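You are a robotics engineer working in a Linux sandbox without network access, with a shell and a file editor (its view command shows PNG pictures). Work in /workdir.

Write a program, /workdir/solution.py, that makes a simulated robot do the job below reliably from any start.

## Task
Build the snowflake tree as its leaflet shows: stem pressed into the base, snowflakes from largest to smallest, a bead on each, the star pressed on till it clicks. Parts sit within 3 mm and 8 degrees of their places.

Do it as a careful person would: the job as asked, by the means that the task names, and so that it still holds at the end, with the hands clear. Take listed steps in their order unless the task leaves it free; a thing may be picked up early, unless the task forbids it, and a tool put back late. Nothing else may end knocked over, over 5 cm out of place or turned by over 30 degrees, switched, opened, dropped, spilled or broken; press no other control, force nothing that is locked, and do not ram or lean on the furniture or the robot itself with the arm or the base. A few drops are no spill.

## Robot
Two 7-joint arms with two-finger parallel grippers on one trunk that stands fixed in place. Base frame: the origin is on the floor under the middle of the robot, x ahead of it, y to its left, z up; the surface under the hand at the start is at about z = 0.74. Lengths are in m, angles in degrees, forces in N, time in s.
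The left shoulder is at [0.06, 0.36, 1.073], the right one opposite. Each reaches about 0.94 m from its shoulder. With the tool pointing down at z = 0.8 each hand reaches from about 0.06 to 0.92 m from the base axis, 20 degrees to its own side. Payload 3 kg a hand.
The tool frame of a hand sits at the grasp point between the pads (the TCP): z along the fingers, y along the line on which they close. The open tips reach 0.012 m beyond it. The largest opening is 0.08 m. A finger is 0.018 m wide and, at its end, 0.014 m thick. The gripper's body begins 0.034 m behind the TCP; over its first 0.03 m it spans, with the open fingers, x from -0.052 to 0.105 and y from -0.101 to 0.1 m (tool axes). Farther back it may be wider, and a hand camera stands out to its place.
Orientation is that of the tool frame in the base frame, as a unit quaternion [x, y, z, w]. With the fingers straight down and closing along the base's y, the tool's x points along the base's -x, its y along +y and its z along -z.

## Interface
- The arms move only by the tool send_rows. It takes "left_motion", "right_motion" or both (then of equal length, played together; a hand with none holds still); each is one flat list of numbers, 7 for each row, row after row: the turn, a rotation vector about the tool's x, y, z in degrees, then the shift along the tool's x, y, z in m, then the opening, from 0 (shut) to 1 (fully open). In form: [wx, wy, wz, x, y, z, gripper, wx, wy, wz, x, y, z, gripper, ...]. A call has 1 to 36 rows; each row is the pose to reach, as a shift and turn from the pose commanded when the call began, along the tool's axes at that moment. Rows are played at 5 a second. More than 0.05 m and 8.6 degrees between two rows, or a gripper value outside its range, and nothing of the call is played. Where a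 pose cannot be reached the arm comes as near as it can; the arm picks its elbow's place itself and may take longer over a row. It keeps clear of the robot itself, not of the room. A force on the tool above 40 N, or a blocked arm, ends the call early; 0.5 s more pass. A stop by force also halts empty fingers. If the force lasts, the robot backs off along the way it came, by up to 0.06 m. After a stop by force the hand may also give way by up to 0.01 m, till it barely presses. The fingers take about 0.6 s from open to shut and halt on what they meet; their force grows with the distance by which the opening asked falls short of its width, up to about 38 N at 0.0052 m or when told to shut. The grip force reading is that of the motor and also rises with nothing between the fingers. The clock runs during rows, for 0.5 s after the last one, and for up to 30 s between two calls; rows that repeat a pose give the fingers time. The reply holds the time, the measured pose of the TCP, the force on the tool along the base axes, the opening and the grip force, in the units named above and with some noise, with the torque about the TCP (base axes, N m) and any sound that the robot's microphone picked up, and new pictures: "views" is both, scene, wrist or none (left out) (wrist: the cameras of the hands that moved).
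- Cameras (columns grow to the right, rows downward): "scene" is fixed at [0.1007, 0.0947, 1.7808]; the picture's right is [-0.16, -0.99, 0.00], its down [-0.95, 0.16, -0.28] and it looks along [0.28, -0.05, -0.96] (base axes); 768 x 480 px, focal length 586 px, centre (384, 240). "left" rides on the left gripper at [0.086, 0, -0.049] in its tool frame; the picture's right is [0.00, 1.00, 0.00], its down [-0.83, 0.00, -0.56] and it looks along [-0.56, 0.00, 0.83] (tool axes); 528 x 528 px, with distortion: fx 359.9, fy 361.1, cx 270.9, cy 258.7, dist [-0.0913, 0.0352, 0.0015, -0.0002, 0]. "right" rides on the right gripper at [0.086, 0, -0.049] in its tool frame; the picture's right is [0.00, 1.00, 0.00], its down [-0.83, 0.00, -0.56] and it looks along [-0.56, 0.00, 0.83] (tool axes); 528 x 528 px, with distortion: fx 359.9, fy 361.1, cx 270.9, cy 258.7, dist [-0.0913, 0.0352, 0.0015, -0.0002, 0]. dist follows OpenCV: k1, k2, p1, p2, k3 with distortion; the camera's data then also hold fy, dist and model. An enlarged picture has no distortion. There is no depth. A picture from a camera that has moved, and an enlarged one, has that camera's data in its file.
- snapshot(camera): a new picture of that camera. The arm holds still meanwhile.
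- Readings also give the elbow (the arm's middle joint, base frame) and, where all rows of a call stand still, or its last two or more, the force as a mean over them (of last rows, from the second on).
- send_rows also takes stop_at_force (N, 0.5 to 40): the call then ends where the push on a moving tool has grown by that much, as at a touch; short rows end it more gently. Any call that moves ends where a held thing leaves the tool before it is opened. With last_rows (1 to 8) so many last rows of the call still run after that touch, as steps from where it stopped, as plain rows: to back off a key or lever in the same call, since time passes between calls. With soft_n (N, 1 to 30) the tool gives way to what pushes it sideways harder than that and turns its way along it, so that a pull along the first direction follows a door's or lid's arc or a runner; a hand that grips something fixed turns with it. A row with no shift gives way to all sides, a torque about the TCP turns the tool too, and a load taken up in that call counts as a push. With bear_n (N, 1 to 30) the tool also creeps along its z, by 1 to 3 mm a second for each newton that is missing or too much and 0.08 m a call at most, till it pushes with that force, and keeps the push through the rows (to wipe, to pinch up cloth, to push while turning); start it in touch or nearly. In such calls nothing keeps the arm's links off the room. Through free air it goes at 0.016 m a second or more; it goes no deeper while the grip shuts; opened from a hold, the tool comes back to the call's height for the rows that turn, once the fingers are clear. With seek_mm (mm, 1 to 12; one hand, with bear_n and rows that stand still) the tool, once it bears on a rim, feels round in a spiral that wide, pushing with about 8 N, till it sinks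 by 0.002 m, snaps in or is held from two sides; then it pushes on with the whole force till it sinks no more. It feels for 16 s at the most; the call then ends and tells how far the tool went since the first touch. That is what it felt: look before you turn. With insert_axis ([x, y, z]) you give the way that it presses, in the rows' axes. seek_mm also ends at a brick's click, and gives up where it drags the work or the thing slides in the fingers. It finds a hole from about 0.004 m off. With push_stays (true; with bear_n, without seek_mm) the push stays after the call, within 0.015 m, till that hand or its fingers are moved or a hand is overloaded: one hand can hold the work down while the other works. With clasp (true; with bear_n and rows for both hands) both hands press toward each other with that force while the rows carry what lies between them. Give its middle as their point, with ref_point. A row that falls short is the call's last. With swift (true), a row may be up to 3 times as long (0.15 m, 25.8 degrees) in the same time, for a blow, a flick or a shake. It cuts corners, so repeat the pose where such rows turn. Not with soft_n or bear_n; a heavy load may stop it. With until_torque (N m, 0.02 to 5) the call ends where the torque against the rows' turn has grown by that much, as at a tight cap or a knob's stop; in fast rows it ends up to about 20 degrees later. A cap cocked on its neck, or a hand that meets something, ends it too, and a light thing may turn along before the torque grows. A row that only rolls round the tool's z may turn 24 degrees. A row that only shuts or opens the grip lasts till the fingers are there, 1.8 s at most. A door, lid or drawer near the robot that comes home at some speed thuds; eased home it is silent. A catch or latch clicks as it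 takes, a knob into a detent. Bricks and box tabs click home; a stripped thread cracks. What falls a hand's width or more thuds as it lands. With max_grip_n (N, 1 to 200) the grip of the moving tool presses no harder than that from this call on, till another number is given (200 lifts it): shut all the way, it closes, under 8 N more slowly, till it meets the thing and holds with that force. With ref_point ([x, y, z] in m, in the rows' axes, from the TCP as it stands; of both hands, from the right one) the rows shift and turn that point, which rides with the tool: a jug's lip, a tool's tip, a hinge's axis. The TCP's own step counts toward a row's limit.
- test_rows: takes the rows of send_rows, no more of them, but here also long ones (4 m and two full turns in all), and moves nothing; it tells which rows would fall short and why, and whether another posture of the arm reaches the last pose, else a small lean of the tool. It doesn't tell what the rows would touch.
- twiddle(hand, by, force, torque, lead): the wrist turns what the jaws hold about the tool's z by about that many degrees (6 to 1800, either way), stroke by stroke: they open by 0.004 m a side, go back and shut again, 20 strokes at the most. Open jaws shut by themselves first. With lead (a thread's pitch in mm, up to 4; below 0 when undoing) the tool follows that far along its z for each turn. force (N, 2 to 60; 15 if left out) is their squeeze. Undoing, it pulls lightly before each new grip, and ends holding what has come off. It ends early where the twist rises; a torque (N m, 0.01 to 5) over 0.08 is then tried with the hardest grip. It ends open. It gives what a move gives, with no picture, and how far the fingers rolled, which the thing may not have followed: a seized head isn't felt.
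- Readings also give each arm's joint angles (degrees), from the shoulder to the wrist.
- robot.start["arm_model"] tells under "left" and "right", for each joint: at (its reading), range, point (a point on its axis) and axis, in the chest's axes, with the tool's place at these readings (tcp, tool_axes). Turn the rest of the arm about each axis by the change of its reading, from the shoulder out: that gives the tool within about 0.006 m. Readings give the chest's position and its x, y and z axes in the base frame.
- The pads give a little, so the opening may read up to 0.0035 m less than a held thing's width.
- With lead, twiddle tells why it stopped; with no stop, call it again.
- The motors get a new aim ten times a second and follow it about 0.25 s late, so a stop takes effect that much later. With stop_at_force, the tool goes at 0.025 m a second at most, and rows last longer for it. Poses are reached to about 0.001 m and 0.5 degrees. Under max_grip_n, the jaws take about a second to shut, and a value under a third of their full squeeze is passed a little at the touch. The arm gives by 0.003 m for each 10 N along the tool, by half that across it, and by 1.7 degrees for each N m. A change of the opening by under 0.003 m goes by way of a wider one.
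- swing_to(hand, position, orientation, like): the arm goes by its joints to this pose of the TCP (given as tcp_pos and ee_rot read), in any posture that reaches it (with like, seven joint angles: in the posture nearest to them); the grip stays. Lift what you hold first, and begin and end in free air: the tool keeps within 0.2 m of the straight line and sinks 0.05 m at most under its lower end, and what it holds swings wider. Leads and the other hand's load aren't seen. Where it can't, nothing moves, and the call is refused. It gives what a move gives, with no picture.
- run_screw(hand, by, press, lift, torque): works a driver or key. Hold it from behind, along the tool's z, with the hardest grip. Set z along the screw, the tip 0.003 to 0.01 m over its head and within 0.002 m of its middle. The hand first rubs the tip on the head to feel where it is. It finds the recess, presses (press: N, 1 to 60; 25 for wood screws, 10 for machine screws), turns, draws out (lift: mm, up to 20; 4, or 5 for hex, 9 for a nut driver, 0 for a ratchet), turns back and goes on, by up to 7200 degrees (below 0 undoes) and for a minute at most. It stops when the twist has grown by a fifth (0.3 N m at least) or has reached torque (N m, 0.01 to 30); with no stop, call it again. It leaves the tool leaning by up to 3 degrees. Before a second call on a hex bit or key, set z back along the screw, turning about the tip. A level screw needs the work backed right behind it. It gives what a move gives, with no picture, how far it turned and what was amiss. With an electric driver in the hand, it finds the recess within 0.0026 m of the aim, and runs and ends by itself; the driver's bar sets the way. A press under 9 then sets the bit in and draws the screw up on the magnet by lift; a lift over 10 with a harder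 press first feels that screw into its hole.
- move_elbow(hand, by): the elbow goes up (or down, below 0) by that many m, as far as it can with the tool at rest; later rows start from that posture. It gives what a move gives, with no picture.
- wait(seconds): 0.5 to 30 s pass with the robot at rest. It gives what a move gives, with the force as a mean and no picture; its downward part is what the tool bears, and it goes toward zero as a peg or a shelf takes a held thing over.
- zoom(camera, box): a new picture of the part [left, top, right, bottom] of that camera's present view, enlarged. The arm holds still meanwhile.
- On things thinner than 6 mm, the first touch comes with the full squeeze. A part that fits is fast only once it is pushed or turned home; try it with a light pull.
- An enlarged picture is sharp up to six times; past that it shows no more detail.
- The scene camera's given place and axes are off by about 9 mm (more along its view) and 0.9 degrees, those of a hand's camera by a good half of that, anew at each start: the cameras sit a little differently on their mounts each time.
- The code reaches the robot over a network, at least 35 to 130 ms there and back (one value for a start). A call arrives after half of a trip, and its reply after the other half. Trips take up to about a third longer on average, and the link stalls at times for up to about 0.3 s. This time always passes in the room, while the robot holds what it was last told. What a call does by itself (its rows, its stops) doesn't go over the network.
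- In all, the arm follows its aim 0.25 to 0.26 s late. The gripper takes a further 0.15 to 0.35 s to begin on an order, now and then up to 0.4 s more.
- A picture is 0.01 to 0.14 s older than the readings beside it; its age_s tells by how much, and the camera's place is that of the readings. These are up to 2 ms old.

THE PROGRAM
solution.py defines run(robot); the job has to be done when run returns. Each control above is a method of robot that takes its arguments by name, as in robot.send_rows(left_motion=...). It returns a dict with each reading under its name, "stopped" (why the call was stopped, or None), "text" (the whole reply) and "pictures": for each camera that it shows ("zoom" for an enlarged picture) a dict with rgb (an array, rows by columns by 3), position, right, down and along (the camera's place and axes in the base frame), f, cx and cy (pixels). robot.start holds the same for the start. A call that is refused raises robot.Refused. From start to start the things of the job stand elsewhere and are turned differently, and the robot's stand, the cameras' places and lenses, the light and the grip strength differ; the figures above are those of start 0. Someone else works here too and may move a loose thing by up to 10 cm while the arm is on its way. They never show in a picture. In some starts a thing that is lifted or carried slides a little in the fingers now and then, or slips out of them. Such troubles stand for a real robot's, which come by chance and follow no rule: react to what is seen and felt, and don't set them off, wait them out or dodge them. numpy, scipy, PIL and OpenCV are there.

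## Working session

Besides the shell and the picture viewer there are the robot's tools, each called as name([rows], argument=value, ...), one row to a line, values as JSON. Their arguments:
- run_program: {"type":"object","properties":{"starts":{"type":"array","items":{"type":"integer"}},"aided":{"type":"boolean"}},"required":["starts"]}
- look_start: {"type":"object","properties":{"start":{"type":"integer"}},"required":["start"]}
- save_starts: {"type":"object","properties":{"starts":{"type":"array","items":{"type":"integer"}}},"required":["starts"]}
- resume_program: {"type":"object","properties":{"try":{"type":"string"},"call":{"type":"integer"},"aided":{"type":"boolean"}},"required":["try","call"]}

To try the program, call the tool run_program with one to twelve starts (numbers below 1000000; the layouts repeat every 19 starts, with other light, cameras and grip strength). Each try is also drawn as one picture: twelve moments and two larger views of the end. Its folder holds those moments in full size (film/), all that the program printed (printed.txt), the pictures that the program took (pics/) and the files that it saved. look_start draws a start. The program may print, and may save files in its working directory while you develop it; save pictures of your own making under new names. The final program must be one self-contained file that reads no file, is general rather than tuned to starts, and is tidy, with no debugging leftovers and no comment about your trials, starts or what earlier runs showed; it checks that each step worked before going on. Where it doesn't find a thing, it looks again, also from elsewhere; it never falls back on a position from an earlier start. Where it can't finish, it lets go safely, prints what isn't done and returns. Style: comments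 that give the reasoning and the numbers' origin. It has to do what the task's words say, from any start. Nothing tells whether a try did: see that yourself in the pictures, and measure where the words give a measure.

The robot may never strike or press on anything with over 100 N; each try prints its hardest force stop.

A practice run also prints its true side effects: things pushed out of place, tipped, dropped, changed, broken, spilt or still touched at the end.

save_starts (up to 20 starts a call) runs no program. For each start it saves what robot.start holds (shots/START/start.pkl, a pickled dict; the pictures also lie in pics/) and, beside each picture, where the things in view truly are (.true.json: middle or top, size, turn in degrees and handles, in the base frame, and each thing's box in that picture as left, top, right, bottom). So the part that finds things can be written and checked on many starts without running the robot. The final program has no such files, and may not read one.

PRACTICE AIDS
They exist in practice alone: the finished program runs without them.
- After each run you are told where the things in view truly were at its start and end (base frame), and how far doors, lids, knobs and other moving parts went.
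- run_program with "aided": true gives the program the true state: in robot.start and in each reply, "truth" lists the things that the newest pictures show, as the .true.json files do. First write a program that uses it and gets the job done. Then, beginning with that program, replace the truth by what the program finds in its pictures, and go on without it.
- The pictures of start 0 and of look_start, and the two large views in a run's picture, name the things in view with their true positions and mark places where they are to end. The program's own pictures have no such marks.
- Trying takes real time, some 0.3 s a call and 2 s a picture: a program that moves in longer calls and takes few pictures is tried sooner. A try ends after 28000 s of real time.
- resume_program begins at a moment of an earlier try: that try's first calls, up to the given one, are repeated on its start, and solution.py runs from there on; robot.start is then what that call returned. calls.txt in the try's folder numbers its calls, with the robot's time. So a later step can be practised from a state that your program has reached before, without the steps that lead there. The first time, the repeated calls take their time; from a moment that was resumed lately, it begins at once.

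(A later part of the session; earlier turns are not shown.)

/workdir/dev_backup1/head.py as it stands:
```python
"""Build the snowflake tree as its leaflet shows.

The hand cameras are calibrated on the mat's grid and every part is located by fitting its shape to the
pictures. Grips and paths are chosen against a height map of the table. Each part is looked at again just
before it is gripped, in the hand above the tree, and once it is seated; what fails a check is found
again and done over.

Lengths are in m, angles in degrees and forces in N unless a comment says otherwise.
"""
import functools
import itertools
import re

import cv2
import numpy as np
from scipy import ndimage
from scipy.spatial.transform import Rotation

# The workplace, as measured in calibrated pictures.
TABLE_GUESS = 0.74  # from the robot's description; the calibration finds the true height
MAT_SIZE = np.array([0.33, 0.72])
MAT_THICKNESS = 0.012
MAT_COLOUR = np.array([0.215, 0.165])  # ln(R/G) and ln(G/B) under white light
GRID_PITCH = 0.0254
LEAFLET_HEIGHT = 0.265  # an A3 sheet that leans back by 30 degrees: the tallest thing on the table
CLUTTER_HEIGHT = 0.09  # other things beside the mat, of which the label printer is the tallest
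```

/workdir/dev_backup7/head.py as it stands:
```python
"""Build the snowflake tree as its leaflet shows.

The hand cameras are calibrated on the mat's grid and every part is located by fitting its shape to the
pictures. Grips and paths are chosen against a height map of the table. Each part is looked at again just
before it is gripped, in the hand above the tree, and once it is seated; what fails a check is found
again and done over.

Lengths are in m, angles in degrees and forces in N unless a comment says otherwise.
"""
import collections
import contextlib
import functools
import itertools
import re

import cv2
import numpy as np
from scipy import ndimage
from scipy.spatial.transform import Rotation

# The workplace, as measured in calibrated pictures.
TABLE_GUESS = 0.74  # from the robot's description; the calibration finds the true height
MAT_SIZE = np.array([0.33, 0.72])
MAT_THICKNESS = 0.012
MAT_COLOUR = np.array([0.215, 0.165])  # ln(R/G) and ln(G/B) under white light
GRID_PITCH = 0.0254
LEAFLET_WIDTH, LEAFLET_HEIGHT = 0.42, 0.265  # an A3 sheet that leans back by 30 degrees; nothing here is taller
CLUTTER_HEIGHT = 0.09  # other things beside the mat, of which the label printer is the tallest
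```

```bash
cd /workdir; ls; ls dev; cat dev/build.sh; wc -l dev/head.py dev/p*.py
```

```text
dev
dev_backup1
dev_backup2
dev_backup3
dev_backup4
dev_backup5
dev_backup6
dev_backup7
final_v1.py
pics
runs
shots
solution.py
start0
worlds
worlds_old
build.sh
chroma.py
colors.py
debug.py
e1.py
e2.py
e3.py
e4.py
e5.py
e6.py
e7.py
e8.py
ed.py
exp.py
exp2.py
head.py
lib0.py
lib1.py
mont.py
off.py
off2.py
p1_pictures.py
p2_calib.py
p3_shapes.py
p4_world.py
p5_arm.py
p6_plan.py
p7_scout.py
p8_job.py
qs.py
t1.py
t10.py
t11.py
t12.py
t13.py
t14.py
t15.py
t16.py
t17.py
t18.py
t19.py
t2.py
t20.py
t21.py
t22.py
t23.py
t24.py
t25.py
t26.py
t27.py
t28.py
t29.py
t3.py
t30.py
t31.py
t32.py
t33.py
t34.py
t35.py
t36.py
t37.py
t38.py
t39.py
t4.py
t40.py
t41.py
t42.py
t43.py
t44.py
t45.py
t46.py
t47.py
t48.py
t49.py
t5.py
t50.py
t51.py
t52.py
t53.py
t54.py
t55.py
t56.py
t57.py
t6.py
t7.py
t8.py
t9.py
yaws.py
#!/bin/bash
cd /workdir
cat dev/head.py dev/p[1-9]_*.py > solution.py
[ "$1" = final ] || cat dev/debug.py >> solution.py
[ "$1" = exp ] && cat dev/exp.py >> solution.py
python -c "import ast;ast.parse(open('/workdir/solution.py').read())" && wc -l solution.py
    31 dev/head.py
   194 dev/p1_pictures.py
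    87 dev/p2_calib.py
   243 dev/p3_shapes.py
   285 dev/p4_world.py
   307 dev/p5_arm.py
   173 dev/p6_plan.py
   304 dev/p7_scout.py
   545 dev/p8_job.py
  2169 total
```

```bash
cd /workdir; cat dev/p6_plan.py
```

```text
# ------------------------------------------------------------------ choosing grips

SLACK = 0.010  # the fingers open this much wider than the part
TIP_ROOM = 0.003  # kept between the hand and what is under it: the errors of the map and of the arm
QUIET_FALL = 0.075  # a part may slide this far down the stem without a thud
LIFT = 0.025  # a part is clear of its holder once it is lifted this far

Plan = collections.namedtuple("Plan", "cost part arm hand way_out width end fall")


def flake_grips(shape, place):
    """The pads meet the outer corners of two neighbouring diamonds and stay outside the branches.

    These end at 0.42 of the radius. With the hub on the camera's side, it is clear of the palm and in plain
    view. The other way round serves for a flake that is low on the stem, or lies in a tight spot.
    """
    ways = (180, 0, 0), (180, 15, 3), (180, 30, 10), (0, 0, 15), (0, -15, 18), (0, -30, 20)  # heading, lean and cost
    for notch, (way, lean, cost) in itertools.product(range(30, 360, 60), ways):
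        pads = place @ pose(hand_turn(notch + way, lean), towards(notch) * (0.5 * shape.radius + 0.009) + UP * 0.003)
        yield pads, pads[:3, 3], 1.08 * shape.radius, cost


def star_grips(place):
    """By its faces, or less firmly by two of its points, from any direction round the line between the pads."""
    # The turn about its face's normal, the heading, the height over its middle, the width and a cost.
    holds = (0, 0, 0.0, 0.012, 0), (0, 90, 0.008, 0.0495, 5), (144, 90, 0.008, 0.0495, 10), (216, 90, 0.008, 0.0495, 10)
    for (turn, heading, along, width, cost), way, lean in itertools.product(holds, (0, 180), range(-180, 180, 10)):
        middle = place @ pose(turn_about("y", turn)) @ pose(hand_turn(heading + way, lean), UP * along)
        for aside in (0, -3, 3):
            yield (middle @ pose(place=[aside / 1000, 0, 0]), middle[:3, 3], width,
                   cost + angle_between(middle[:3, 2], -UP) / 12 + aside ** 2 / 6)


def round_grips(shape, place):
    """Grips on a bead or the stem, with the line between the pads level."""
    axis = place[:3, 2]
    # Where along its axis it is held, and a cost.
    if shape is BEAD:
        holds = [(0.0, 0)]
    elif axis[2] > 0.97:  # the tip stays 16 mm short of the palm, but a full tree leaves only its last 13 mm free
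        holds = [(0.149, 0), (0.163, 15)]
    else:  # a lying stem is clear of the mat nearer its collar
        holds = [(0.09, 0), (0.065, 1), (0.115, 2), (0.04, 3), (0.14, 4)]
    width = 0.021 if shape is BEAD else 0.007
    headings = [bearing(axis), bearing(axis) + 180, *(range(0, 360, 15) if shape is BEAD or axis[2] > 0.97 else ())]
    # Off the pads' middle, the fingers fit beside the mat's edge or the leaflet's foot.
    leans, asides = (0, 8, -8, 12, -12, 17, -17, 24, 30, -30, 40), (0, -3, 3, -5, 5)
    for (along, cost), heading, lean, aside in itertools.product(holds, headings, leans, asides):
        held = apply(place, UP * along)
        # The pads should close across the axis. A bead is round up to 45 degrees off that; beyond, it turns
        # till its flat ends meet the pads, which is good only for setting it aside.
        askew = abs(towards(heading + 90) @ axis)
        cost += 12 * askew + 20 * ramp(askew, 0.55, 0.7) + abs(lean) / 12 + aside ** 2 / 6
        pads = pose(hand_turn(heading, lean), held + towards(heading) * aside / 1000)
        yield pads, held, width, cost
        # In a tight spot, one finger passes a bead with only 1.5 mm to spare.
        for way in (1, -1) if shape is BEAD else ():
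            yield pads @ pose(place=[0, way * (SLACK / 2 - 0.0015), 0]), held, width, cost + 6


def grips(shape, place):
    """Ways to hold the part, handiest first: the pose of the pads' middle, the point held, its width, and a cost."""
    ways = star_grips(place) if shape is STAR else (flake_grips if shape.kind == "flake" else round_grips)(shape, place)
    return sorted(ways, key=lambda way: way[3])


class Room:
    """A height map with the margin that a hand needs at rest (2 mm), and with those that it would like to have."""

    def __init__(self, heights):
        self.tight = widened(heights, 0.002)
        self.easy = [widened(heights, margin) for margin in (0.004, 0.012)]


class Target:
    """Where a part is to go, the map of what it meets there, and how far from there it may be let go.

    tips: by how much it may be tipped when it is let go, to keep the hand nearer to upright.
    """

    def __init__(self, seat, heights, most_fall, tips=(0,)):
        self.seat, self.room, self.most_fall, self.tips = seat, Room(heights), most_fall, tips

    def best_hand(self, arm, shape, placing, width, coming_from, cost_per_degree=0.017):
        """The cheapest hand pose that seats a part so held: (cost, pose, how far above it the hand has to stop)."""
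        options = []
        for flip, spin in itertools.product((0, 180) if shape.flips else (0,), range(0, 360, shape.step or 15)):
            exact = self.seat[:3, :3] @ turn_about("z", spin) @ turn_about("x", flip) @ placing[:3, :3].T
            lean = angle_between(exact[:, 2], -UP)
            for tip in {min(tip, lean) for tip in self.tips}:
                if lean - tip < 96:
                    turn = turn_by(unit(cross(exact[:, 2], -UP)) * np.radians(tip)) @ exact
                    hand = pose(turn, self.seat[:3, 3] - turn @ placing[:3, 3])
                    strain = max(arm.strain(hand), arm.strain(shifted(hand, UP * (self.most_fall + 0.035))))
                    options.append((strain + (lean - tip) / 12 + (tip / 15) ** 2
                                    + cost_per_degree * difference(hand, coming_from)[1], hand))
        load = [apply(placing, shape.corners)] if any(self.tips) else []  # tipped, it reaches below its seat
        best = np.inf, None, None
        for cost, hand in sorted(options, key=lambda option: option[0]):
            if cost >= best[0]:
                break
            fall = max(0.0, arm.rise_needed(hand, self.room.tight, width + SLACK, load) + TIP_ROOM)
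            # A falling flake may turn by some degrees.
            cost += (100 if shape.step else 20) * fall + 12 * ramp(fall, QUIET_FALL, QUIET_FALL + 0.015)
            if fall <= self.most_fall and cost < best[0]:
                best = cost, hand, fall
        return best


def plans(arms, part, heights, target, failed=(), overhangs=None):
    """Ways to pick the part up and bring it to the target, cheapest first.

    The cost adds up the arm's strain, the hand's lean, its nearness to other things, how much of the part these
    hide from the camera, the part's fall, and how many of the failed plans had much the same grip.
    overhangs: a map of things that only the fingers' ends pass under, coming and going along their own axis.
    """
    room = Room(heights)
    found, least = [], {}
    for (pads, held, width, cost), arm in itertools.product(grips(part.shape, part.place), arms):
        bound = found[0].cost if len(found) >= 4 else np.inf
        if cost > bound:
            break
        hand = pads @ pose(place=-UP * PAD_MIDDLE)
        cost += arm.strain(hand) + 15 * max(0.0, -arm.sign * hand[1, 3])  # each hand is best on its own side
        cost += 5 * sum(np.all(np.less(difference(old.hand, hand), (0.015, 25))) for old in failed if old.arm is arm)
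        if hand[2, 2] > -0.7 or cost >= bound:
            continue
        rise = max(0.0, arm.rise_needed(hand, room.tight, width + SLACK) + TIP_ROOM)
        hand = shifted(hand, UP * rise)
        across, _, along = (held - hand[:3, 3]) @ hand[:3, :3]
        if abs(across) > 0.006 or along > 0.0115:  # the part would be at the pads' very edge
            continue
        way_out = UP if overhangs is None else -hand[:3, 2]
        if overhangs is not None and arm.rise_needed(hand, overhangs, width + SLACK, exempt=LIFT) > 0:
            continue
        cost += 200 * rise + 8 * ramp(along, 0.0085, 0.0115)
        cost += sum(4 * ramp(arm.rise_needed(hand, easy, width + SLACK), 0, 0.01) for easy in room.easy)
        cost += 6 * np.mean(~in_sight(apply(part.place, part.shape.corners[::7]), arm.eye_at(hand), room.tight))
        placing = np.linalg.inv(hand) @ part.place
        key = arm, *np.round(placing[:3, 2:].ravel(), 3)  # grips that differ by a turn about the part's axis end alike
        if cost + least.get(key, 0.0) < bound:
            more, end, fall = target.best_hand(arm, part.shape, placing, width, hand)
            least[key] = min(least.get(key, np.inf), more)
            if end is not None:
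                found.append(Plan(cost + more, part, arm, hand, way_out, width, end, fall))
                found.sort(key=lambda plan: plan.cost)
    return found


def slides(arms, part, heights, level):
    """Ways to slide a bead over the level ground under it with the shut fingertips on its top, best first.

    A bead is easy to grip with 3 cm of bare ground round it, and nothing tall within the palm's 11 cm.
    """
    start, room = part.place[:3, 3], widened(heights, 0.003)
    bare, open_air = (ndimage.distance_transform_edt(area) * CELL
                      for area in (abs(heights - level) < 0.001, heights < level + 0.03))
    tips = np.append(start[:2], apply(part.place, BEAD.corners)[:, 2].max() + 0.012)
    found = []
    for length, direction in itertools.product((0.025, 0.05, 0.075), range(0, 360, 15)):
        way = towards(direction) * length
        end = cell_of(start + way)
        cost = 10 * ramp(bare[end], 0.03, 0.01) + 20 * ramp(open_air[end], 0.11, 0.03) + 30 * length
        if bare[cell_of(np.linspace(start, start + way, 20))].min() < min(BEAD.radius, bare[cell_of(start)]):
            continue
        for arm, heading in itertools.product(arms, range(0, 360, 15)):
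            hands = [pose(hand_turn(heading, 0), tips + way * share) for share in (0, 0.5, 1)]
            strain = max(arm.strain(hand) for hand in hands)
            if strain < np.inf and all(arm.rise_needed(hand, room, 0.0) < 0 for hand in hands):
                found.append(Plan(cost + strain, part, arm, hands[0], UP, 0.0, hands[-1], 0.0))
    return sorted(found, key=lambda plan: plan.cost)
```

```bash
cd /workdir; cat dev/p8_job.py
```

```text
# ------------------------------------------------------------------ the job

TRIES = 10
GRIP_FORCE = {"flake": 25, "bead": 15, "stem": 200, "star": 200}  # 200 is no limit: these two are pressed


def seat_of(shape, level=0):
    """A part's place in the tree's frame. The collar is 24 mm high, a flake 4 mm and a bead 15 mm.

    The leaflet's view from above has the green flakes' tips and the star along the mat, and the white
    flakes' tips between the green ones.
    """
    height = {"stem": 0.0, "flake": 0.026 + 0.019 * level, "bead": 0.0355 + 0.019 * level, "star": 0.193}[shape.kind]
    return pose(turn_about("z", 90 if shape.colour in ("green", "gold") else 0), UP * height)


def askew(shape, seat):
    """How far a flake or the star is turned from the way that the leaflet shows."""
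    return wrapped(bearing(seat[:3, 0]) - bearing(seat_of(shape)[:3, 0]), shape.step) if shape.step else 0.0


def entry_of(shape, level=0):
    """How far over its seat a part is when it just meets the base or the stem's tip."""
    return -STEM.bottom if shape is STEM else STEM.top - seat_of(shape, level)[2, 3] - shape.bottom


STEPS = ([("stem", STEM, 0)] + [(f"{shape.kind} {level + 1}", shape, level) for level, flake in enumerate(FLAKES)
                                for shape in (flake, BEAD)] + [("star", STAR, 0)])
FINISHED_TREE = alone(BASE) + [(shape, seat_of(shape, level)) for _, shape, level in STEPS[:-1]]


class Builder(Scout):
    """Handles the parts, and sets right what goes wrong with them."""

    def __init__(self, robot):
        super().__init__(robot)
        self.troubles = Mishap, robot.Refused
        self.plan = None  # the one under way
        self.failed = []  # those that ended in a mishap
        self.handy = []  # beads that can wait where they lie
        self.home = None  # where the tree belongs while it is moved aside

    @property
    def steps_left(self):
        return STEPS[max(len(self.world.built) - 1, 0):]

    @property
    def clicked(self):
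        return bool(self.sounds) and self.sounds[-1] != "pop"

    # ---- taking and carrying

    def choose(self, parts, target):
        """A plan for the nearest of these parts that can be set down quietly, else for any; or None."""
        world, loud = self.world, None
        for part in sorted(parts, key=lambda part: apart(part.place[:3, 3], target.seat[:3, 3])):
            found = plans(self.arms, part, world.heights(part), target, self.failed)
            if not found and np.any((world.ground > world.floor) & within(part.place[:3, 3], 0.04)):
                found = plans(self.arms, part, world.heights(part, overhangs=False), target, self.failed,
                              widened(world.heights(part), 0.004))
            for plan in found[:8]:
                if self.reaches(plan.arm, shifted(plan.hand, UP * 0.06), plan.hand,
                                shifted(plan.end, UP * (target.most_fall + 0.03)), shifted(plan.end, UP * plan.fall)):
                    if plan.fall < QUIET_FALL + 0.005:
                        return plan
                    loud = loud or plan
                    break
        return loud

    def grip(self, plan):
        """Shut the fingers on the part. False if it has shifted so far that the grip has to be chosen anew."""
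        self.plan = plan
        part, arm, hand, shape = plan.part, plan.arm, plan.hand, plan.part.shape
        placing = np.linalg.inv(hand) @ part.place
        above = plan.way_out * max(0.04, apply(part.place, shape.corners)[:, 2].max() + 0.027 - hand[2, 3])
        arm.set_fingers(plan.width + SLACK)
        self.go(arm, shifted(hand, above * [1, 1, 0]), above[2])
        shift, turn = self.inspect(arm, part)
        if shift > 0.003 or turn > 12:
            return False
        if shape is BEAD:
            hand = shifted(hand, part.place[:3, 3] - apply(hand, placing[:3, 3]))
        else:
            hand = part.place @ np.linalg.inv(placing)
        arm.settle(shifted(hand, above))
        # Slowly where a finger could meet the mat or the table, which do not give.
        touched = arm.feel_to(shifted(hand, plan.way_out * 0.015), 0.004) or arm.leant or arm.feel_to(hand, 0.0012)
        if arm.leant or touched and arm.hand[2, 3] > hand[2, 3] + 0.003:
            raise Mishap("the hand met something on the way down")
        arm.settle(pose(hand[:3, :3], [*hand[:2, 3], np.clip(arm.hand[2, 3], hand[2, 3], hand[2, 3] + 0.001)]))
        if not self.is_still_there(arm, part):
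            arm.line(shifted(arm.hand, above))
            self.failed.append(plan)
            return False
        tips = apply(hand, finger_skin(round(arm.gap * 1000)))[:, 2].min()
        if shape is not BEAD and tips < self.world.level_at(hand[:3, 3]) + TIP_ROOM + 0.001:
            # A thin part that lies on the ground needs every millimetre of the pads: feel for the ground.
            arm.feel_to(shifted(hand, -UP * 2 * TIP_ROOM), 0.0007)
            arm.line(shifted(arm.hand, UP * 0.0005))
        arm.set_fingers(0.0, GRIP_FORCE[shape.kind])
        least = BEAD.top - BEAD.bottom if shape is BEAD else plan.width
        if not least - 0.0045 < arm.gap < plan.width + 0.003:  # the pads give by up to 3.5 mm
            raise Mishap(f"the fingers closed to {arm.gap * 1000:.0f} mm, not on its {plan.width * 1000:.0f} mm")
        arm.load = Load(part, np.linalg.inv(arm.hand) @ part.place, arm.gap, arm.hand)
        if shape.kind != "flake":  # closing draws the part into the middle between the pads
            arm.load.placing[1, 3] -= arm.load.placing[1, 3] if shape is BEAD else arm.load.held_point[1]
        if shape is BEAD and arm.gap < least + 0.001:  # by its flat ends
            arm.load.placing[:3, :3] = turn_about("x", 90)
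        self.world.forget(part)
        return True

    def pick(self, plan):
        """Grip the part and lift it off its post. False if the grip has to be chosen anew."""
        if not self.grip(plan):
            return False
        arm = plan.arm
        if arm.line(shifted(arm.hand, plan.way_out * LIFT), 0.005, stop_at_force=12):
            arm.line(arm.load.taken_at, 0.005, stop_at_force=12)
            arm.set_fingers(plan.width + SLACK)
            raise Mishap("it does not come free")
        return True

    def show_star(self, arm):
        """The hand's own camera sees only the star's edge, so turn its face to the parked camera for a look."""
        straight = arm.hand
        face = bearing((straight @ arm.load.placing)[:3, 1])
        away = wrapped(bearing(self.other(arm).hand[:3, 3] - straight[:3, 3]) - face, 180)
        turned = pose(turn_about("z", away - np.clip(away, -35, 35)) @ straight[:3, :3], straight[:3, 3])
        if arm.strain(turned) < np.inf:
            arm.line(turned)
        points = framing(STAR, arm.hand @ arm.load.placing)
        self.inspect_load(arm, [self.watch(arm, points), arm.look(points)])
        arm.line(straight)

    def bring(self, arm, target_of, entry, at_tree=True):
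        """Hold the load true over its seat, 4 mm above where it starts to engage (`entry` over the seat).

        Returns the hand pose that seats it and how far above that the hand has to stop.
        """
        load = arm.load

        def aim(**costs):
            _, hand, fall = target_of().best_hand(arm, load.shape, load.placing, load.gap + 0.001, arm.hand, **costs)
            if hand is None:
                raise Mishap("it lies in the fingers so that it cannot be seated")
            return hand, fall

        def look(below):
            points = framing(load.shape, arm.hand @ load.placing)
            if load.shape is STEM:  # its foot matters, and the base's hole
                points = points[STEM.corners[:, 2] < 0.03]
            points = np.vstack([points, points - UP * below])
            views = [arm.look(points)]
            if load.shape is STAR or arm.hand[2, 2] > -0.6:  # the hand's own camera then sees too little
                views.append(self.watch(arm, points))
            self.inspect_load(arm, views)
            return views

        for _ in range(3):
            hand, fall = aim()
            self.go(arm, shifted(hand, UP * fall), entry + 0.018 - fall)
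            if load.shape is STAR and abs(load.placing[1, 1]) > 0.7:
                self.show_star(arm)
            views = look(0.03)
            if not at_tree or self.inspect_tree(views):
                break
            arm.line(shifted(arm.hand, UP * 0.03))
            self.find_tree_again()
        else:
            raise Mishap("the tree cannot be made out under it")
        for _ in range(6):
            hand, fall = aim(cost_per_degree=1)  # now that it is there, the hand keeps its heading if it can
            shift, turn = difference(arm.hand @ load.placing, shifted(hand, UP * (entry + 0.004)) @ load.placing)
            if shift < 0.0012 and turn < (4 if load.shape is BEAD else 2):
                return hand, fall
            if turn > 5:  # a large turn swings the part down, so it is made higher up
                arm.line(shifted(hand, UP * (entry + 0.018)))
            arm.settle(shifted(hand, UP * (entry + 0.004)), 0.0006)
            look(0.01)
        raise Mishap("it does not stay put in the fingers")

    def let_go(self, arm, above):
        """Open the fingers if they are shut, and draw the hand straight up to that height."""
        # A leaning finger may lie under one of the star's points or the printer's label: it goes back as it came.
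        hooks = (arm.load and arm.load.shape is STAR and arm.hand[2, 2] > -0.98
                 or arm.rise_needed(arm.hand, self.world.ground, arm.gap) > 0.02)
        arm.set_fingers(arm.opening or min(arm.gap + SLACK, FULL_OPENING))
        if hooks:
            arm.line(arm.hand @ pose(place=-UP * 0.04), 0.008)
        arm.line(shifted(arm.hand, UP * max(above - arm.hand[2, 3], 0.0)), 0.015)

    # ---- putting parts on the tree

    def tree_target(self, shape, level=0):
        """The seat, moved under the stem's tip as that sways."""
        world = self.world
        # A threaded part may be let go once it is 15 mm down the stem.
        most_fall = 0.002 if shape in (STEM, STAR) else entry_of(shape, level) - 0.015
        return Target(shifted(world.tree @ seat_of(shape, level), world.sway), world.heights(), most_fall)

    def thread(self, arm, level):
        """Thread the load on the stem, take it down as far as the hand can go and let go."""
        world, load, shape = self.world, arm.load, arm.load.shape
        entry = entry_of(shape, level)
        for _ in range(4):
            hand, fall = self.bring(arm, lambda: self.tree_target(shape, level), entry)
            # On the tip it would tilt in the fingers under less force than can be felt, so look as well.
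            stopped = arm.line(shifted(hand, UP * (entry - 0.010)), 0.002, stop_at_force=TOUCH)
            shift, turn = self.inspect_load(arm, [arm.look(framing(shape, arm.hand @ load.placing))])
            if not stopped and shift < 0.003 and turn < (12 if shape is BEAD else 5):
                break
            arm.line(shifted(arm.hand, UP * 0.025), 0.005)
        else:
            raise Mishap("it does not go onto the stem")
        # The way down ends on the upright, which also sets a swaying stem straight.
        arm.feel_to(shifted(hand, UP * max(fall, 0.001) - world.sway), 0.004)
        self.let_go(arm, world.tree[2, 3] + STEM.top + 0.045)

    def press(self, arm, height):
        """The click comes at 8 to 15 N. The arm gives 3 mm for each 10 N, so it aims well under the seat's height."""
        for force in (16, 24, 32):
            if not self.clicked:
                arm.line(shifted(arm.hand, UP * (height - 0.012 - arm.hand[2, 3])), 0.0007, stop_at_force=force)

    def press_home(self, arm):
        """Press the stem into the base, or the star onto the stem, till it clicks."""
        shape = arm.load.shape
        entry = entry_of(shape)
        for _ in range(4):
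            hand, _ = self.bring(arm, lambda: self.tree_target(shape), entry)
            arm.line(shifted(hand, UP * 0.002), 0.001, stop_at_force=TOUCH + 1)
            if arm.hand[2, 3] - hand[2, 3] > entry - 0.005:  # on the rim: feel round for the hole
                arm.send([arm.hand] * 5, bear_n=8, seek_mm=3, insert_axis=(-UP @ arm.hand[:3, :3]).tolist())
            if arm.hand[2, 3] - hand[2, 3] < entry - 0.005:
                self.press(arm, hand[2, 3])
            if self.clicked:
                break
            arm.line(shifted(hand, UP * (entry + 0.018)), 0.004)
        else:
            raise Mishap("it does not click home")
        self.let_go_upright(arm)

    def let_go_upright(self, arm, turn=0.0):
        """Bring the held stem or star over the base's hole, turn it by so much, and let go."""
        world, load = self.world, arm.load
        held = apply(arm.hand, load.held_point)
        upright = pose(turn_about("z", turn), [*world.tree[:2, 3], held[2]]) @ shifted(arm.hand, -held)
        arm.line(upright, 0.001, stop_at_force=8)
        world.sway = np.zeros(3)
        self.let_go(arm, (world.tree @ seat_of(load.shape))[2, 3] + load.shape.top + 0.045)

    def check_seat(self, views):
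        """Look for the next part on the tree. True if it is there: then it counts as built, or as loose if amiss."""
        world, (name, shape, level) = self.world, self.steps_left[0]
        seat = seat_of(shape, level)
        place, quality = fit(alone(bare_stem(0.024) if shape is STEM else shape), world.swayed_tree @ seat, views,
                             [3, 3, 8, 1.5, 1.5, 4], spins(10, 20, 30) if shape.step else (), reach=0.006)
        found = np.linalg.inv(world.swayed_tree @ seat) @ place
        if quality < GOOD_FIT or apart(found[:3, 3], (0, 0)) > 0.005 or found[2, 3] < -0.006:
            return False
        # A part in its seat measures up to 2.5 mm and 3 degrees off.
        if self.clicked if shape in (STEM, STAR) else found[2, 3] < 0.005 and angle_between(found[:3, 2], UP) < 6:
            world.built.append((shape, seat @ pose(turn_about("z", bearing(found[:3, 0]) if shape.step else 0))))
        else:
            print(f"{name}: it is on the tree, but not in its seat")
            world.loose.append(Part(self.plan.part.name, shape, place))
        return True

    def put_on(self):
        """One try at putting the next part on the tree."""
        world, (name, shape, level) = self.world, self.steps_left[0]
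        if all(part.shape is not shape for part in world.loose):
            self.sweep()
        parts = [part for part in world.loose if part.shape is shape]
        if not parts:
            raise GiveUp(f"{name} is not found")
        if shape.kind == "flake" and any(self.set_aside([cover]) for cover in world.lying_on(parts[0])):
            return
        plan = self.choose(parts, self.tree_target(shape, level))
        if plan is None:
            if not (self.set_aside(parts) or self.move_tree_off(parts) or shape is BEAD and self.slide_out(parts[0])):
                print(f"{name}: no hand gets at it as it seems to lie")
                self.find_again(parts[0], self.arms[0])
        elif self.pick(plan):
            arm = plan.arm
            self.sounds.clear()
            if shape in (STEM, STAR):
                self.press_home(arm)
            else:
                self.thread(arm, level)
            points = np.vstack([framing(shape, world.tree @ seat_of(shape, level)),
                                apply(world.tree, ring(0.01, STEM.top))])
            views = [arm.look(points)] + ([self.watch(arm, points)] if shape is STAR else [])
            if not self.check_seat(views):
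                raise Mishap("it is not seen in its seat")
            if shape is not STAR:
                self.inspect_tree(views)

    # ---- the finishing touches

    def straighten(self):
        """Take the tree by its star and stand it upright, with the star fast and facing as the leaflet shows."""
        seat = self.world.built[-1][1]
        plan = self.choose([Part("tree", STAR, self.world.swayed_tree @ seat)], self.tree_target(STAR))
        if plan and self.grip(plan):
            self.press(plan.arm, plan.arm.hand[2, 3])
            self.let_go_upright(plan.arm, -askew(STAR, seat))

    def turn_flake(self, shape, seat):
        """Take a tip of a flake on the tree between the fingers, as in a fork, and lead it round to its place."""
        place, room = self.world.swayed_tree @ seat, widened(self.world.heights(built=alone(BASE)), 0.01)
        width = 0.29 * shape.radius  # of the diamond, which begins at 0.66 of the radius
        # Leaning by 45 degrees, with their leading corner level with the flake, the fingers pass the flakes
        # above and below it with 4 mm to spare. At the lowest one, 40 degrees keep the camera off the posts.
        corner, back = pose(place=[0.009, 0, -0.012]), pose(place=-UP * 0.05)
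        ways = [(lean, arm, pose(hand_turn(tip, -lean), towards(tip) * (0.66 * shape.radius + 0.003)) @ corner)
                for lean in (45, 40) for arm in self.arms for tip in range(0, 360, 60)]
        for _, arm, fork in sorted(ways, key=lambda way: (-way[0], way[1].strain(place @ way[2]))):
            arc = [place @ pose(turn_about("z", turn)) @ fork for turn in np.linspace(0, -askew(shape, seat), 12)]
            if all(arm.strain(hand) < 5 and arm.rise_needed(hand, room, 0.03) < 0 for hand in arc) \
                    and self.reaches(arm, arc[0] @ back, arc[0], arc[-1]):
                arm.set_fingers(width + 0.007)
                self.go(arm, arc[0] @ back)
                arm.settle(arc[0] @ pose(place=-UP * 0.025))
                if not arm.feel_to(arc[0], 0.002):
                    arm.settle(arc[0])
                    arm.set_fingers(width + 0.001)  # squeezing the diamond's wedge would push the tree away
                    arm.send(arc + arc[-1:], stop_at_force=TOUCH + 2)
                    arm.set_fingers(width + 0.007)
                arm.line(arm.hand @ back, 0.005)
                return
        raise GiveUp("no hand gets at a flake that has been knocked round")

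    def true_up(self):
        """One round of checking the finished tree and setting it right. True if nothing was amiss.

        The job allows 3 mm and 8 degrees, of which a third is left for the errors of measuring. The stem's
        play in the base alone is 3 mm at the star, and a part that falls on the tree may turn a flake.
        """
        world = self.world
        try:
            self.inspect_finished()
        except Mishap:
            self.find_tree_again()
            return False
        turned = [(shape, seat) for shape, seat in world.built if abs(askew(shape, seat)) > 5.3]
        if np.linalg.norm(world.sway) > 0.0016 or not self.clicked or turned and turned[-1][0] is STAR:
            self.straighten()
        elif turned:
            self.turn_flake(*turned[0])  # those above it may turn along, so the lowest comes first
        else:
            return True
        return False

    # ---- moving parts about, and setting mishaps right

    def free_seat(self, shape, side):
        """A place on the mat with room for the flat part and the fingers, before the tree and toward that side."""
        world = self.world
        turn, lift = rests(shape)[-1][:2]
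        room = world.room_on_mat(world.heights() + within(world.tree[:3, 3], 0.1))
        handy = world.tree[:2, 3] + [-0.11, 0.1 * np.sign(side[1] - world.tree[1, 3])]
        costs = np.linalg.norm(CELL_PLACES - handy, axis=-1) + 20 * np.maximum(shape.radius + 0.025 - room, 0)
        return pose(turn, [*CELL_PLACES.reshape(-1, 2)[np.argmin(costs)], world.mat[2, 3] + lift])

    def aside_target(self, part):
        """A bead that is tipped by less than 44 degrees drops onto its flat end, and a tipped star onto its face."""
        seat, heights = self.free_seat(part.shape, part.place[:3, 3]), self.world.heights(part)
        if part.shape is not STAR:
            return Target(seat, heights, 0.008, (0, 20, 35, 90) if part.shape is BEAD else (0,))

        def cost_from(place):
            found = plans(self.arms, Part(part.name, STAR, place), heights, self.tree_target(STAR))
            return found[0].cost if found else np.inf

        # A hand has to lean far over a lying star's top to seat it, so it matters which way that points.
        seats = [pose(turn_about("z", turn) @ seat[:3, :3], seat[:3, 3]) for turn in range(0, 360, 30)]
        return Target(min(seats, key=cost_from), heights, 0.04, (0, 30, 60))

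    def set_aside(self, parts):
        """Move one of these parts to where it is easier to bring to the tree. False if no hand gets at any."""
        target = self.aside_target(parts[0])
        plan = None if parts[0].shape is STEM else self.choose(parts, target)  # a stem is no easier elsewhere
        if plan and self.pick(plan):
            hand, fall = self.bring(plan.arm, lambda: target, target.most_fall, at_tree=False)
            plan.arm.feel_to(shifted(hand, UP * max(fall - TIP_ROOM, 0.0005)), 0.0012)
            self.let_go(plan.arm, plan.arm.hand[2, 3] + 0.05)
            self.find_again(plan.part, plan.arm)
        return plan is not None

    def slide_out(self, part):
        """Slide a bead out of a corner where the fingers cannot get round it. False if no hand gets at its top."""
        world = self.world
        for plan in slides(self.arms, part, world.heights(part), world.level_at(part.place[:3, 3]))[:8]:
            if self.reaches(plan.arm, shifted(plan.hand, UP * 0.06), plan.hand, plan.end):
                self.plan, arm = plan, plan.arm
                arm.set_fingers(0.0, GRIP_FORCE["bead"])
                self.go(arm, plan.hand, 0.04)
                if self.inspect(arm, part)[0] < 0.003:
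                    arm.feel_to(shifted(plan.hand, UP * 0.012), 0.004)
                    arm.feel_to(shifted(plan.hand, -UP * 0.001), 0.0012)
                    arm.line(shifted(arm.hand, (plan.end - plan.hand)[:3, 3]), 0.004, bear_n=TOUCH)
                    arm.line(shifted(arm.hand, UP * 0.05), 0.01)
                    self.find_again(part, arm)
                return True
        return False

    def move_tree(self, spot):
        """Lift the tree by its stem or star, and set it down there. False if no hand can."""
        world = self.world
        shape = STEM if self.steps_left else STAR
        top = Part("tree", shape, world.swayed_tree @ seat_of(shape))
        way = (spot - world.tree[:3, 3]) * [1, 1, 0]
        plan = self.choose([top], Target(shifted(top.place, way), world.heights(built=[]), 0.002))
        if plan and self.grip(plan):
            arm, taken_at = plan.arm, plan.arm.hand
            for offset in (0 * way, way):  # it may hang aslant, and must not drag its rim over the mat
                arm.line(shifted(taken_at, offset + UP * 0.018), 0.003, stop_at_force=10)
            arm.line(shifted(arm.hand, UP * (taken_at - arm.hand)[2, 3]), 0.002, stop_at_force=6)
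            world.tree[:2, 3] += (arm.hand - taken_at)[:2, 3]
            self.let_go(arm, top.place[2, 3] + shape.top + 0.045)
            self.find_tree_again()
        return plan is not None

    def move_tree_off(self, parts):
        """Make room for hand and forearm at a part that has fallen close to the tree. False if that is no help."""
        world, start = self.world, self.world.tree[:3, 3].copy()
        part = min(parts, key=lambda part: apart(part.place[:3, 3], start))
        if len(world.built) < 2 or apart(part.place[:3, 3], start) < 0.01:
            return False
        room = world.room_on_mat(world.heights(part, built=[]))
        needed = min(FLAKES[0].radius + 0.005, room[cell_of(start)] - CELL)
        target = self.aside_target(part)
        ways = [towards(way) * distance for distance in (0.06, 0.11) for way in range(0, 360, 30)]
        for way in sorted(ways, key=lambda way: -apart(start + way, part.place[:3, 3])):
            moved = [(shape, shifted(seat, way @ world.tree[:3, :3])) for shape, seat in world.built]
            if (room[cell_of(np.linspace(start, start + way, 20))].min() >= needed
                    and plans(self.arms, part, world.heights(part, moved), target)):
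                self.home = start if self.home is None else self.home
                if self.move_tree(start + way):
                    return True
        return False

    def make_room(self):
        """Move the beads that could not be reached once the whole tree stands beside them."""
        world = self.world
        for _ in range(TRIES):
            target = self.tree_target(BEAD, len(FLAKES) - 1)
            beads = [part for part in world.loose if part.shape is BEAD and part not in self.handy]
            boxed_in = [part for part in beads
                        if not plans(self.arms, part, world.heights(part, FINISHED_TREE), target)]
            self.handy += [part for part in beads if part not in boxed_in]
            if not boxed_in:
                return
            with self.mending():
                if not self.set_aside(boxed_in):  # their turn may come while the tree is low
                    self.handy += boxed_in

    def put_down(self, arm):
        """Lower the load as it was taken and let go: stem and star onto their holders, the others onto the mat."""
        load, hand = arm.load, arm.load.taken_at
        if load.shape not in (STEM, STAR):
            hand = shifted(hand, (self.free_seat(load.shape, hand[:3, 3]) - hand @ load.placing)[:3, 3])
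        self.go(arm, hand, 0.04)
        arm.feel_to(hand, 0.002)

    def free_hand(self, arm):
        """Leave the hand empty and 5 cm over what it worked on."""
        for _ in range(2):
            if arm.load and arm.load.name != "tree":
                with contextlib.suppress(*self.troubles):
                    self.put_down(arm)
                    break
        self.let_go(arm, arm.hand[2, 3] + 0.05)

    @contextlib.contextmanager
    def mending(self):
        """After a mishap in the block, free the hand and find the part again."""
        self.plan = None
        try:
            yield
        except self.troubles as trouble:
            print(f"{self.plan.part.name if self.plan else 'between grips'}: {trouble}")
            if self.plan:
                self.failed.append(self.plan)
                self.free_hand(self.plan.arm)
                with contextlib.suppress(*self.troubles):
                    self.find_again(self.plan.part, self.plan.arm)

    def find_again(self, part, arm):
        """Look round where the part lay or left the hand, which may be on the tree, and then everywhere."""
        world = self.world
        if part.name == "tree":
            self.find_tree_again()
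            return
        spot = part.place[:3, 3] if part in world.loose else arm.hand[:3, 3]
        self.lose(part)
        views = self.look_round(spot, 0.30)
        if part.shape is self.steps_left[0][1] and apart(spot, world.tree[:3, 3]) < 0.1 and self.check_seat(views):
            self.unfound.pop()
        else:
            self.miss_knocked(views, spot)
            self.search(views, within(spot, 0.2))
            self.sweep()

    def build(self):
        self.survey()
        for step in STEPS:
            for _ in range(TRIES):
                if step in self.steps_left:
                    self.make_room()
                    with self.mending():
                        self.put_on()
            if step in self.steps_left:
                raise GiveUp(f"{step[0]} would not go on")
            for _ in range(3):
                if self.home is not None and apart(self.home, self.world.tree[:3, 3]) > 0.002:
                    with self.mending():
                        self.move_tree(self.home)
            self.home = None
        for _ in range(2 * TRIES):
            with self.mending():
                if self.true_up():
                    return
        raise GiveUp("the finished tree could not be set true")

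    def stand_back(self):
        """Leave both hands empty and clear of the work."""
        for arm in sorted(self.arms, key=lambda arm: arm in self.parked):
            with contextlib.suppress(*self.troubles):
                if arm.load:
                    self.free_hand(arm)
                self.park(arm)


def run(robot):
    builder = Builder(robot)
    try:
        builder.build()
        print("The tree is built.")
    except Exception as reason:  # whatever stops the job, it is reported and the hands are left safe
        left = ", ".join(name for name, _, _ in builder.steps_left) or "the last check"
        print(f"Stopped, because {reason}. Not done: {left}.")
    finally:
        builder.stand_back()
```

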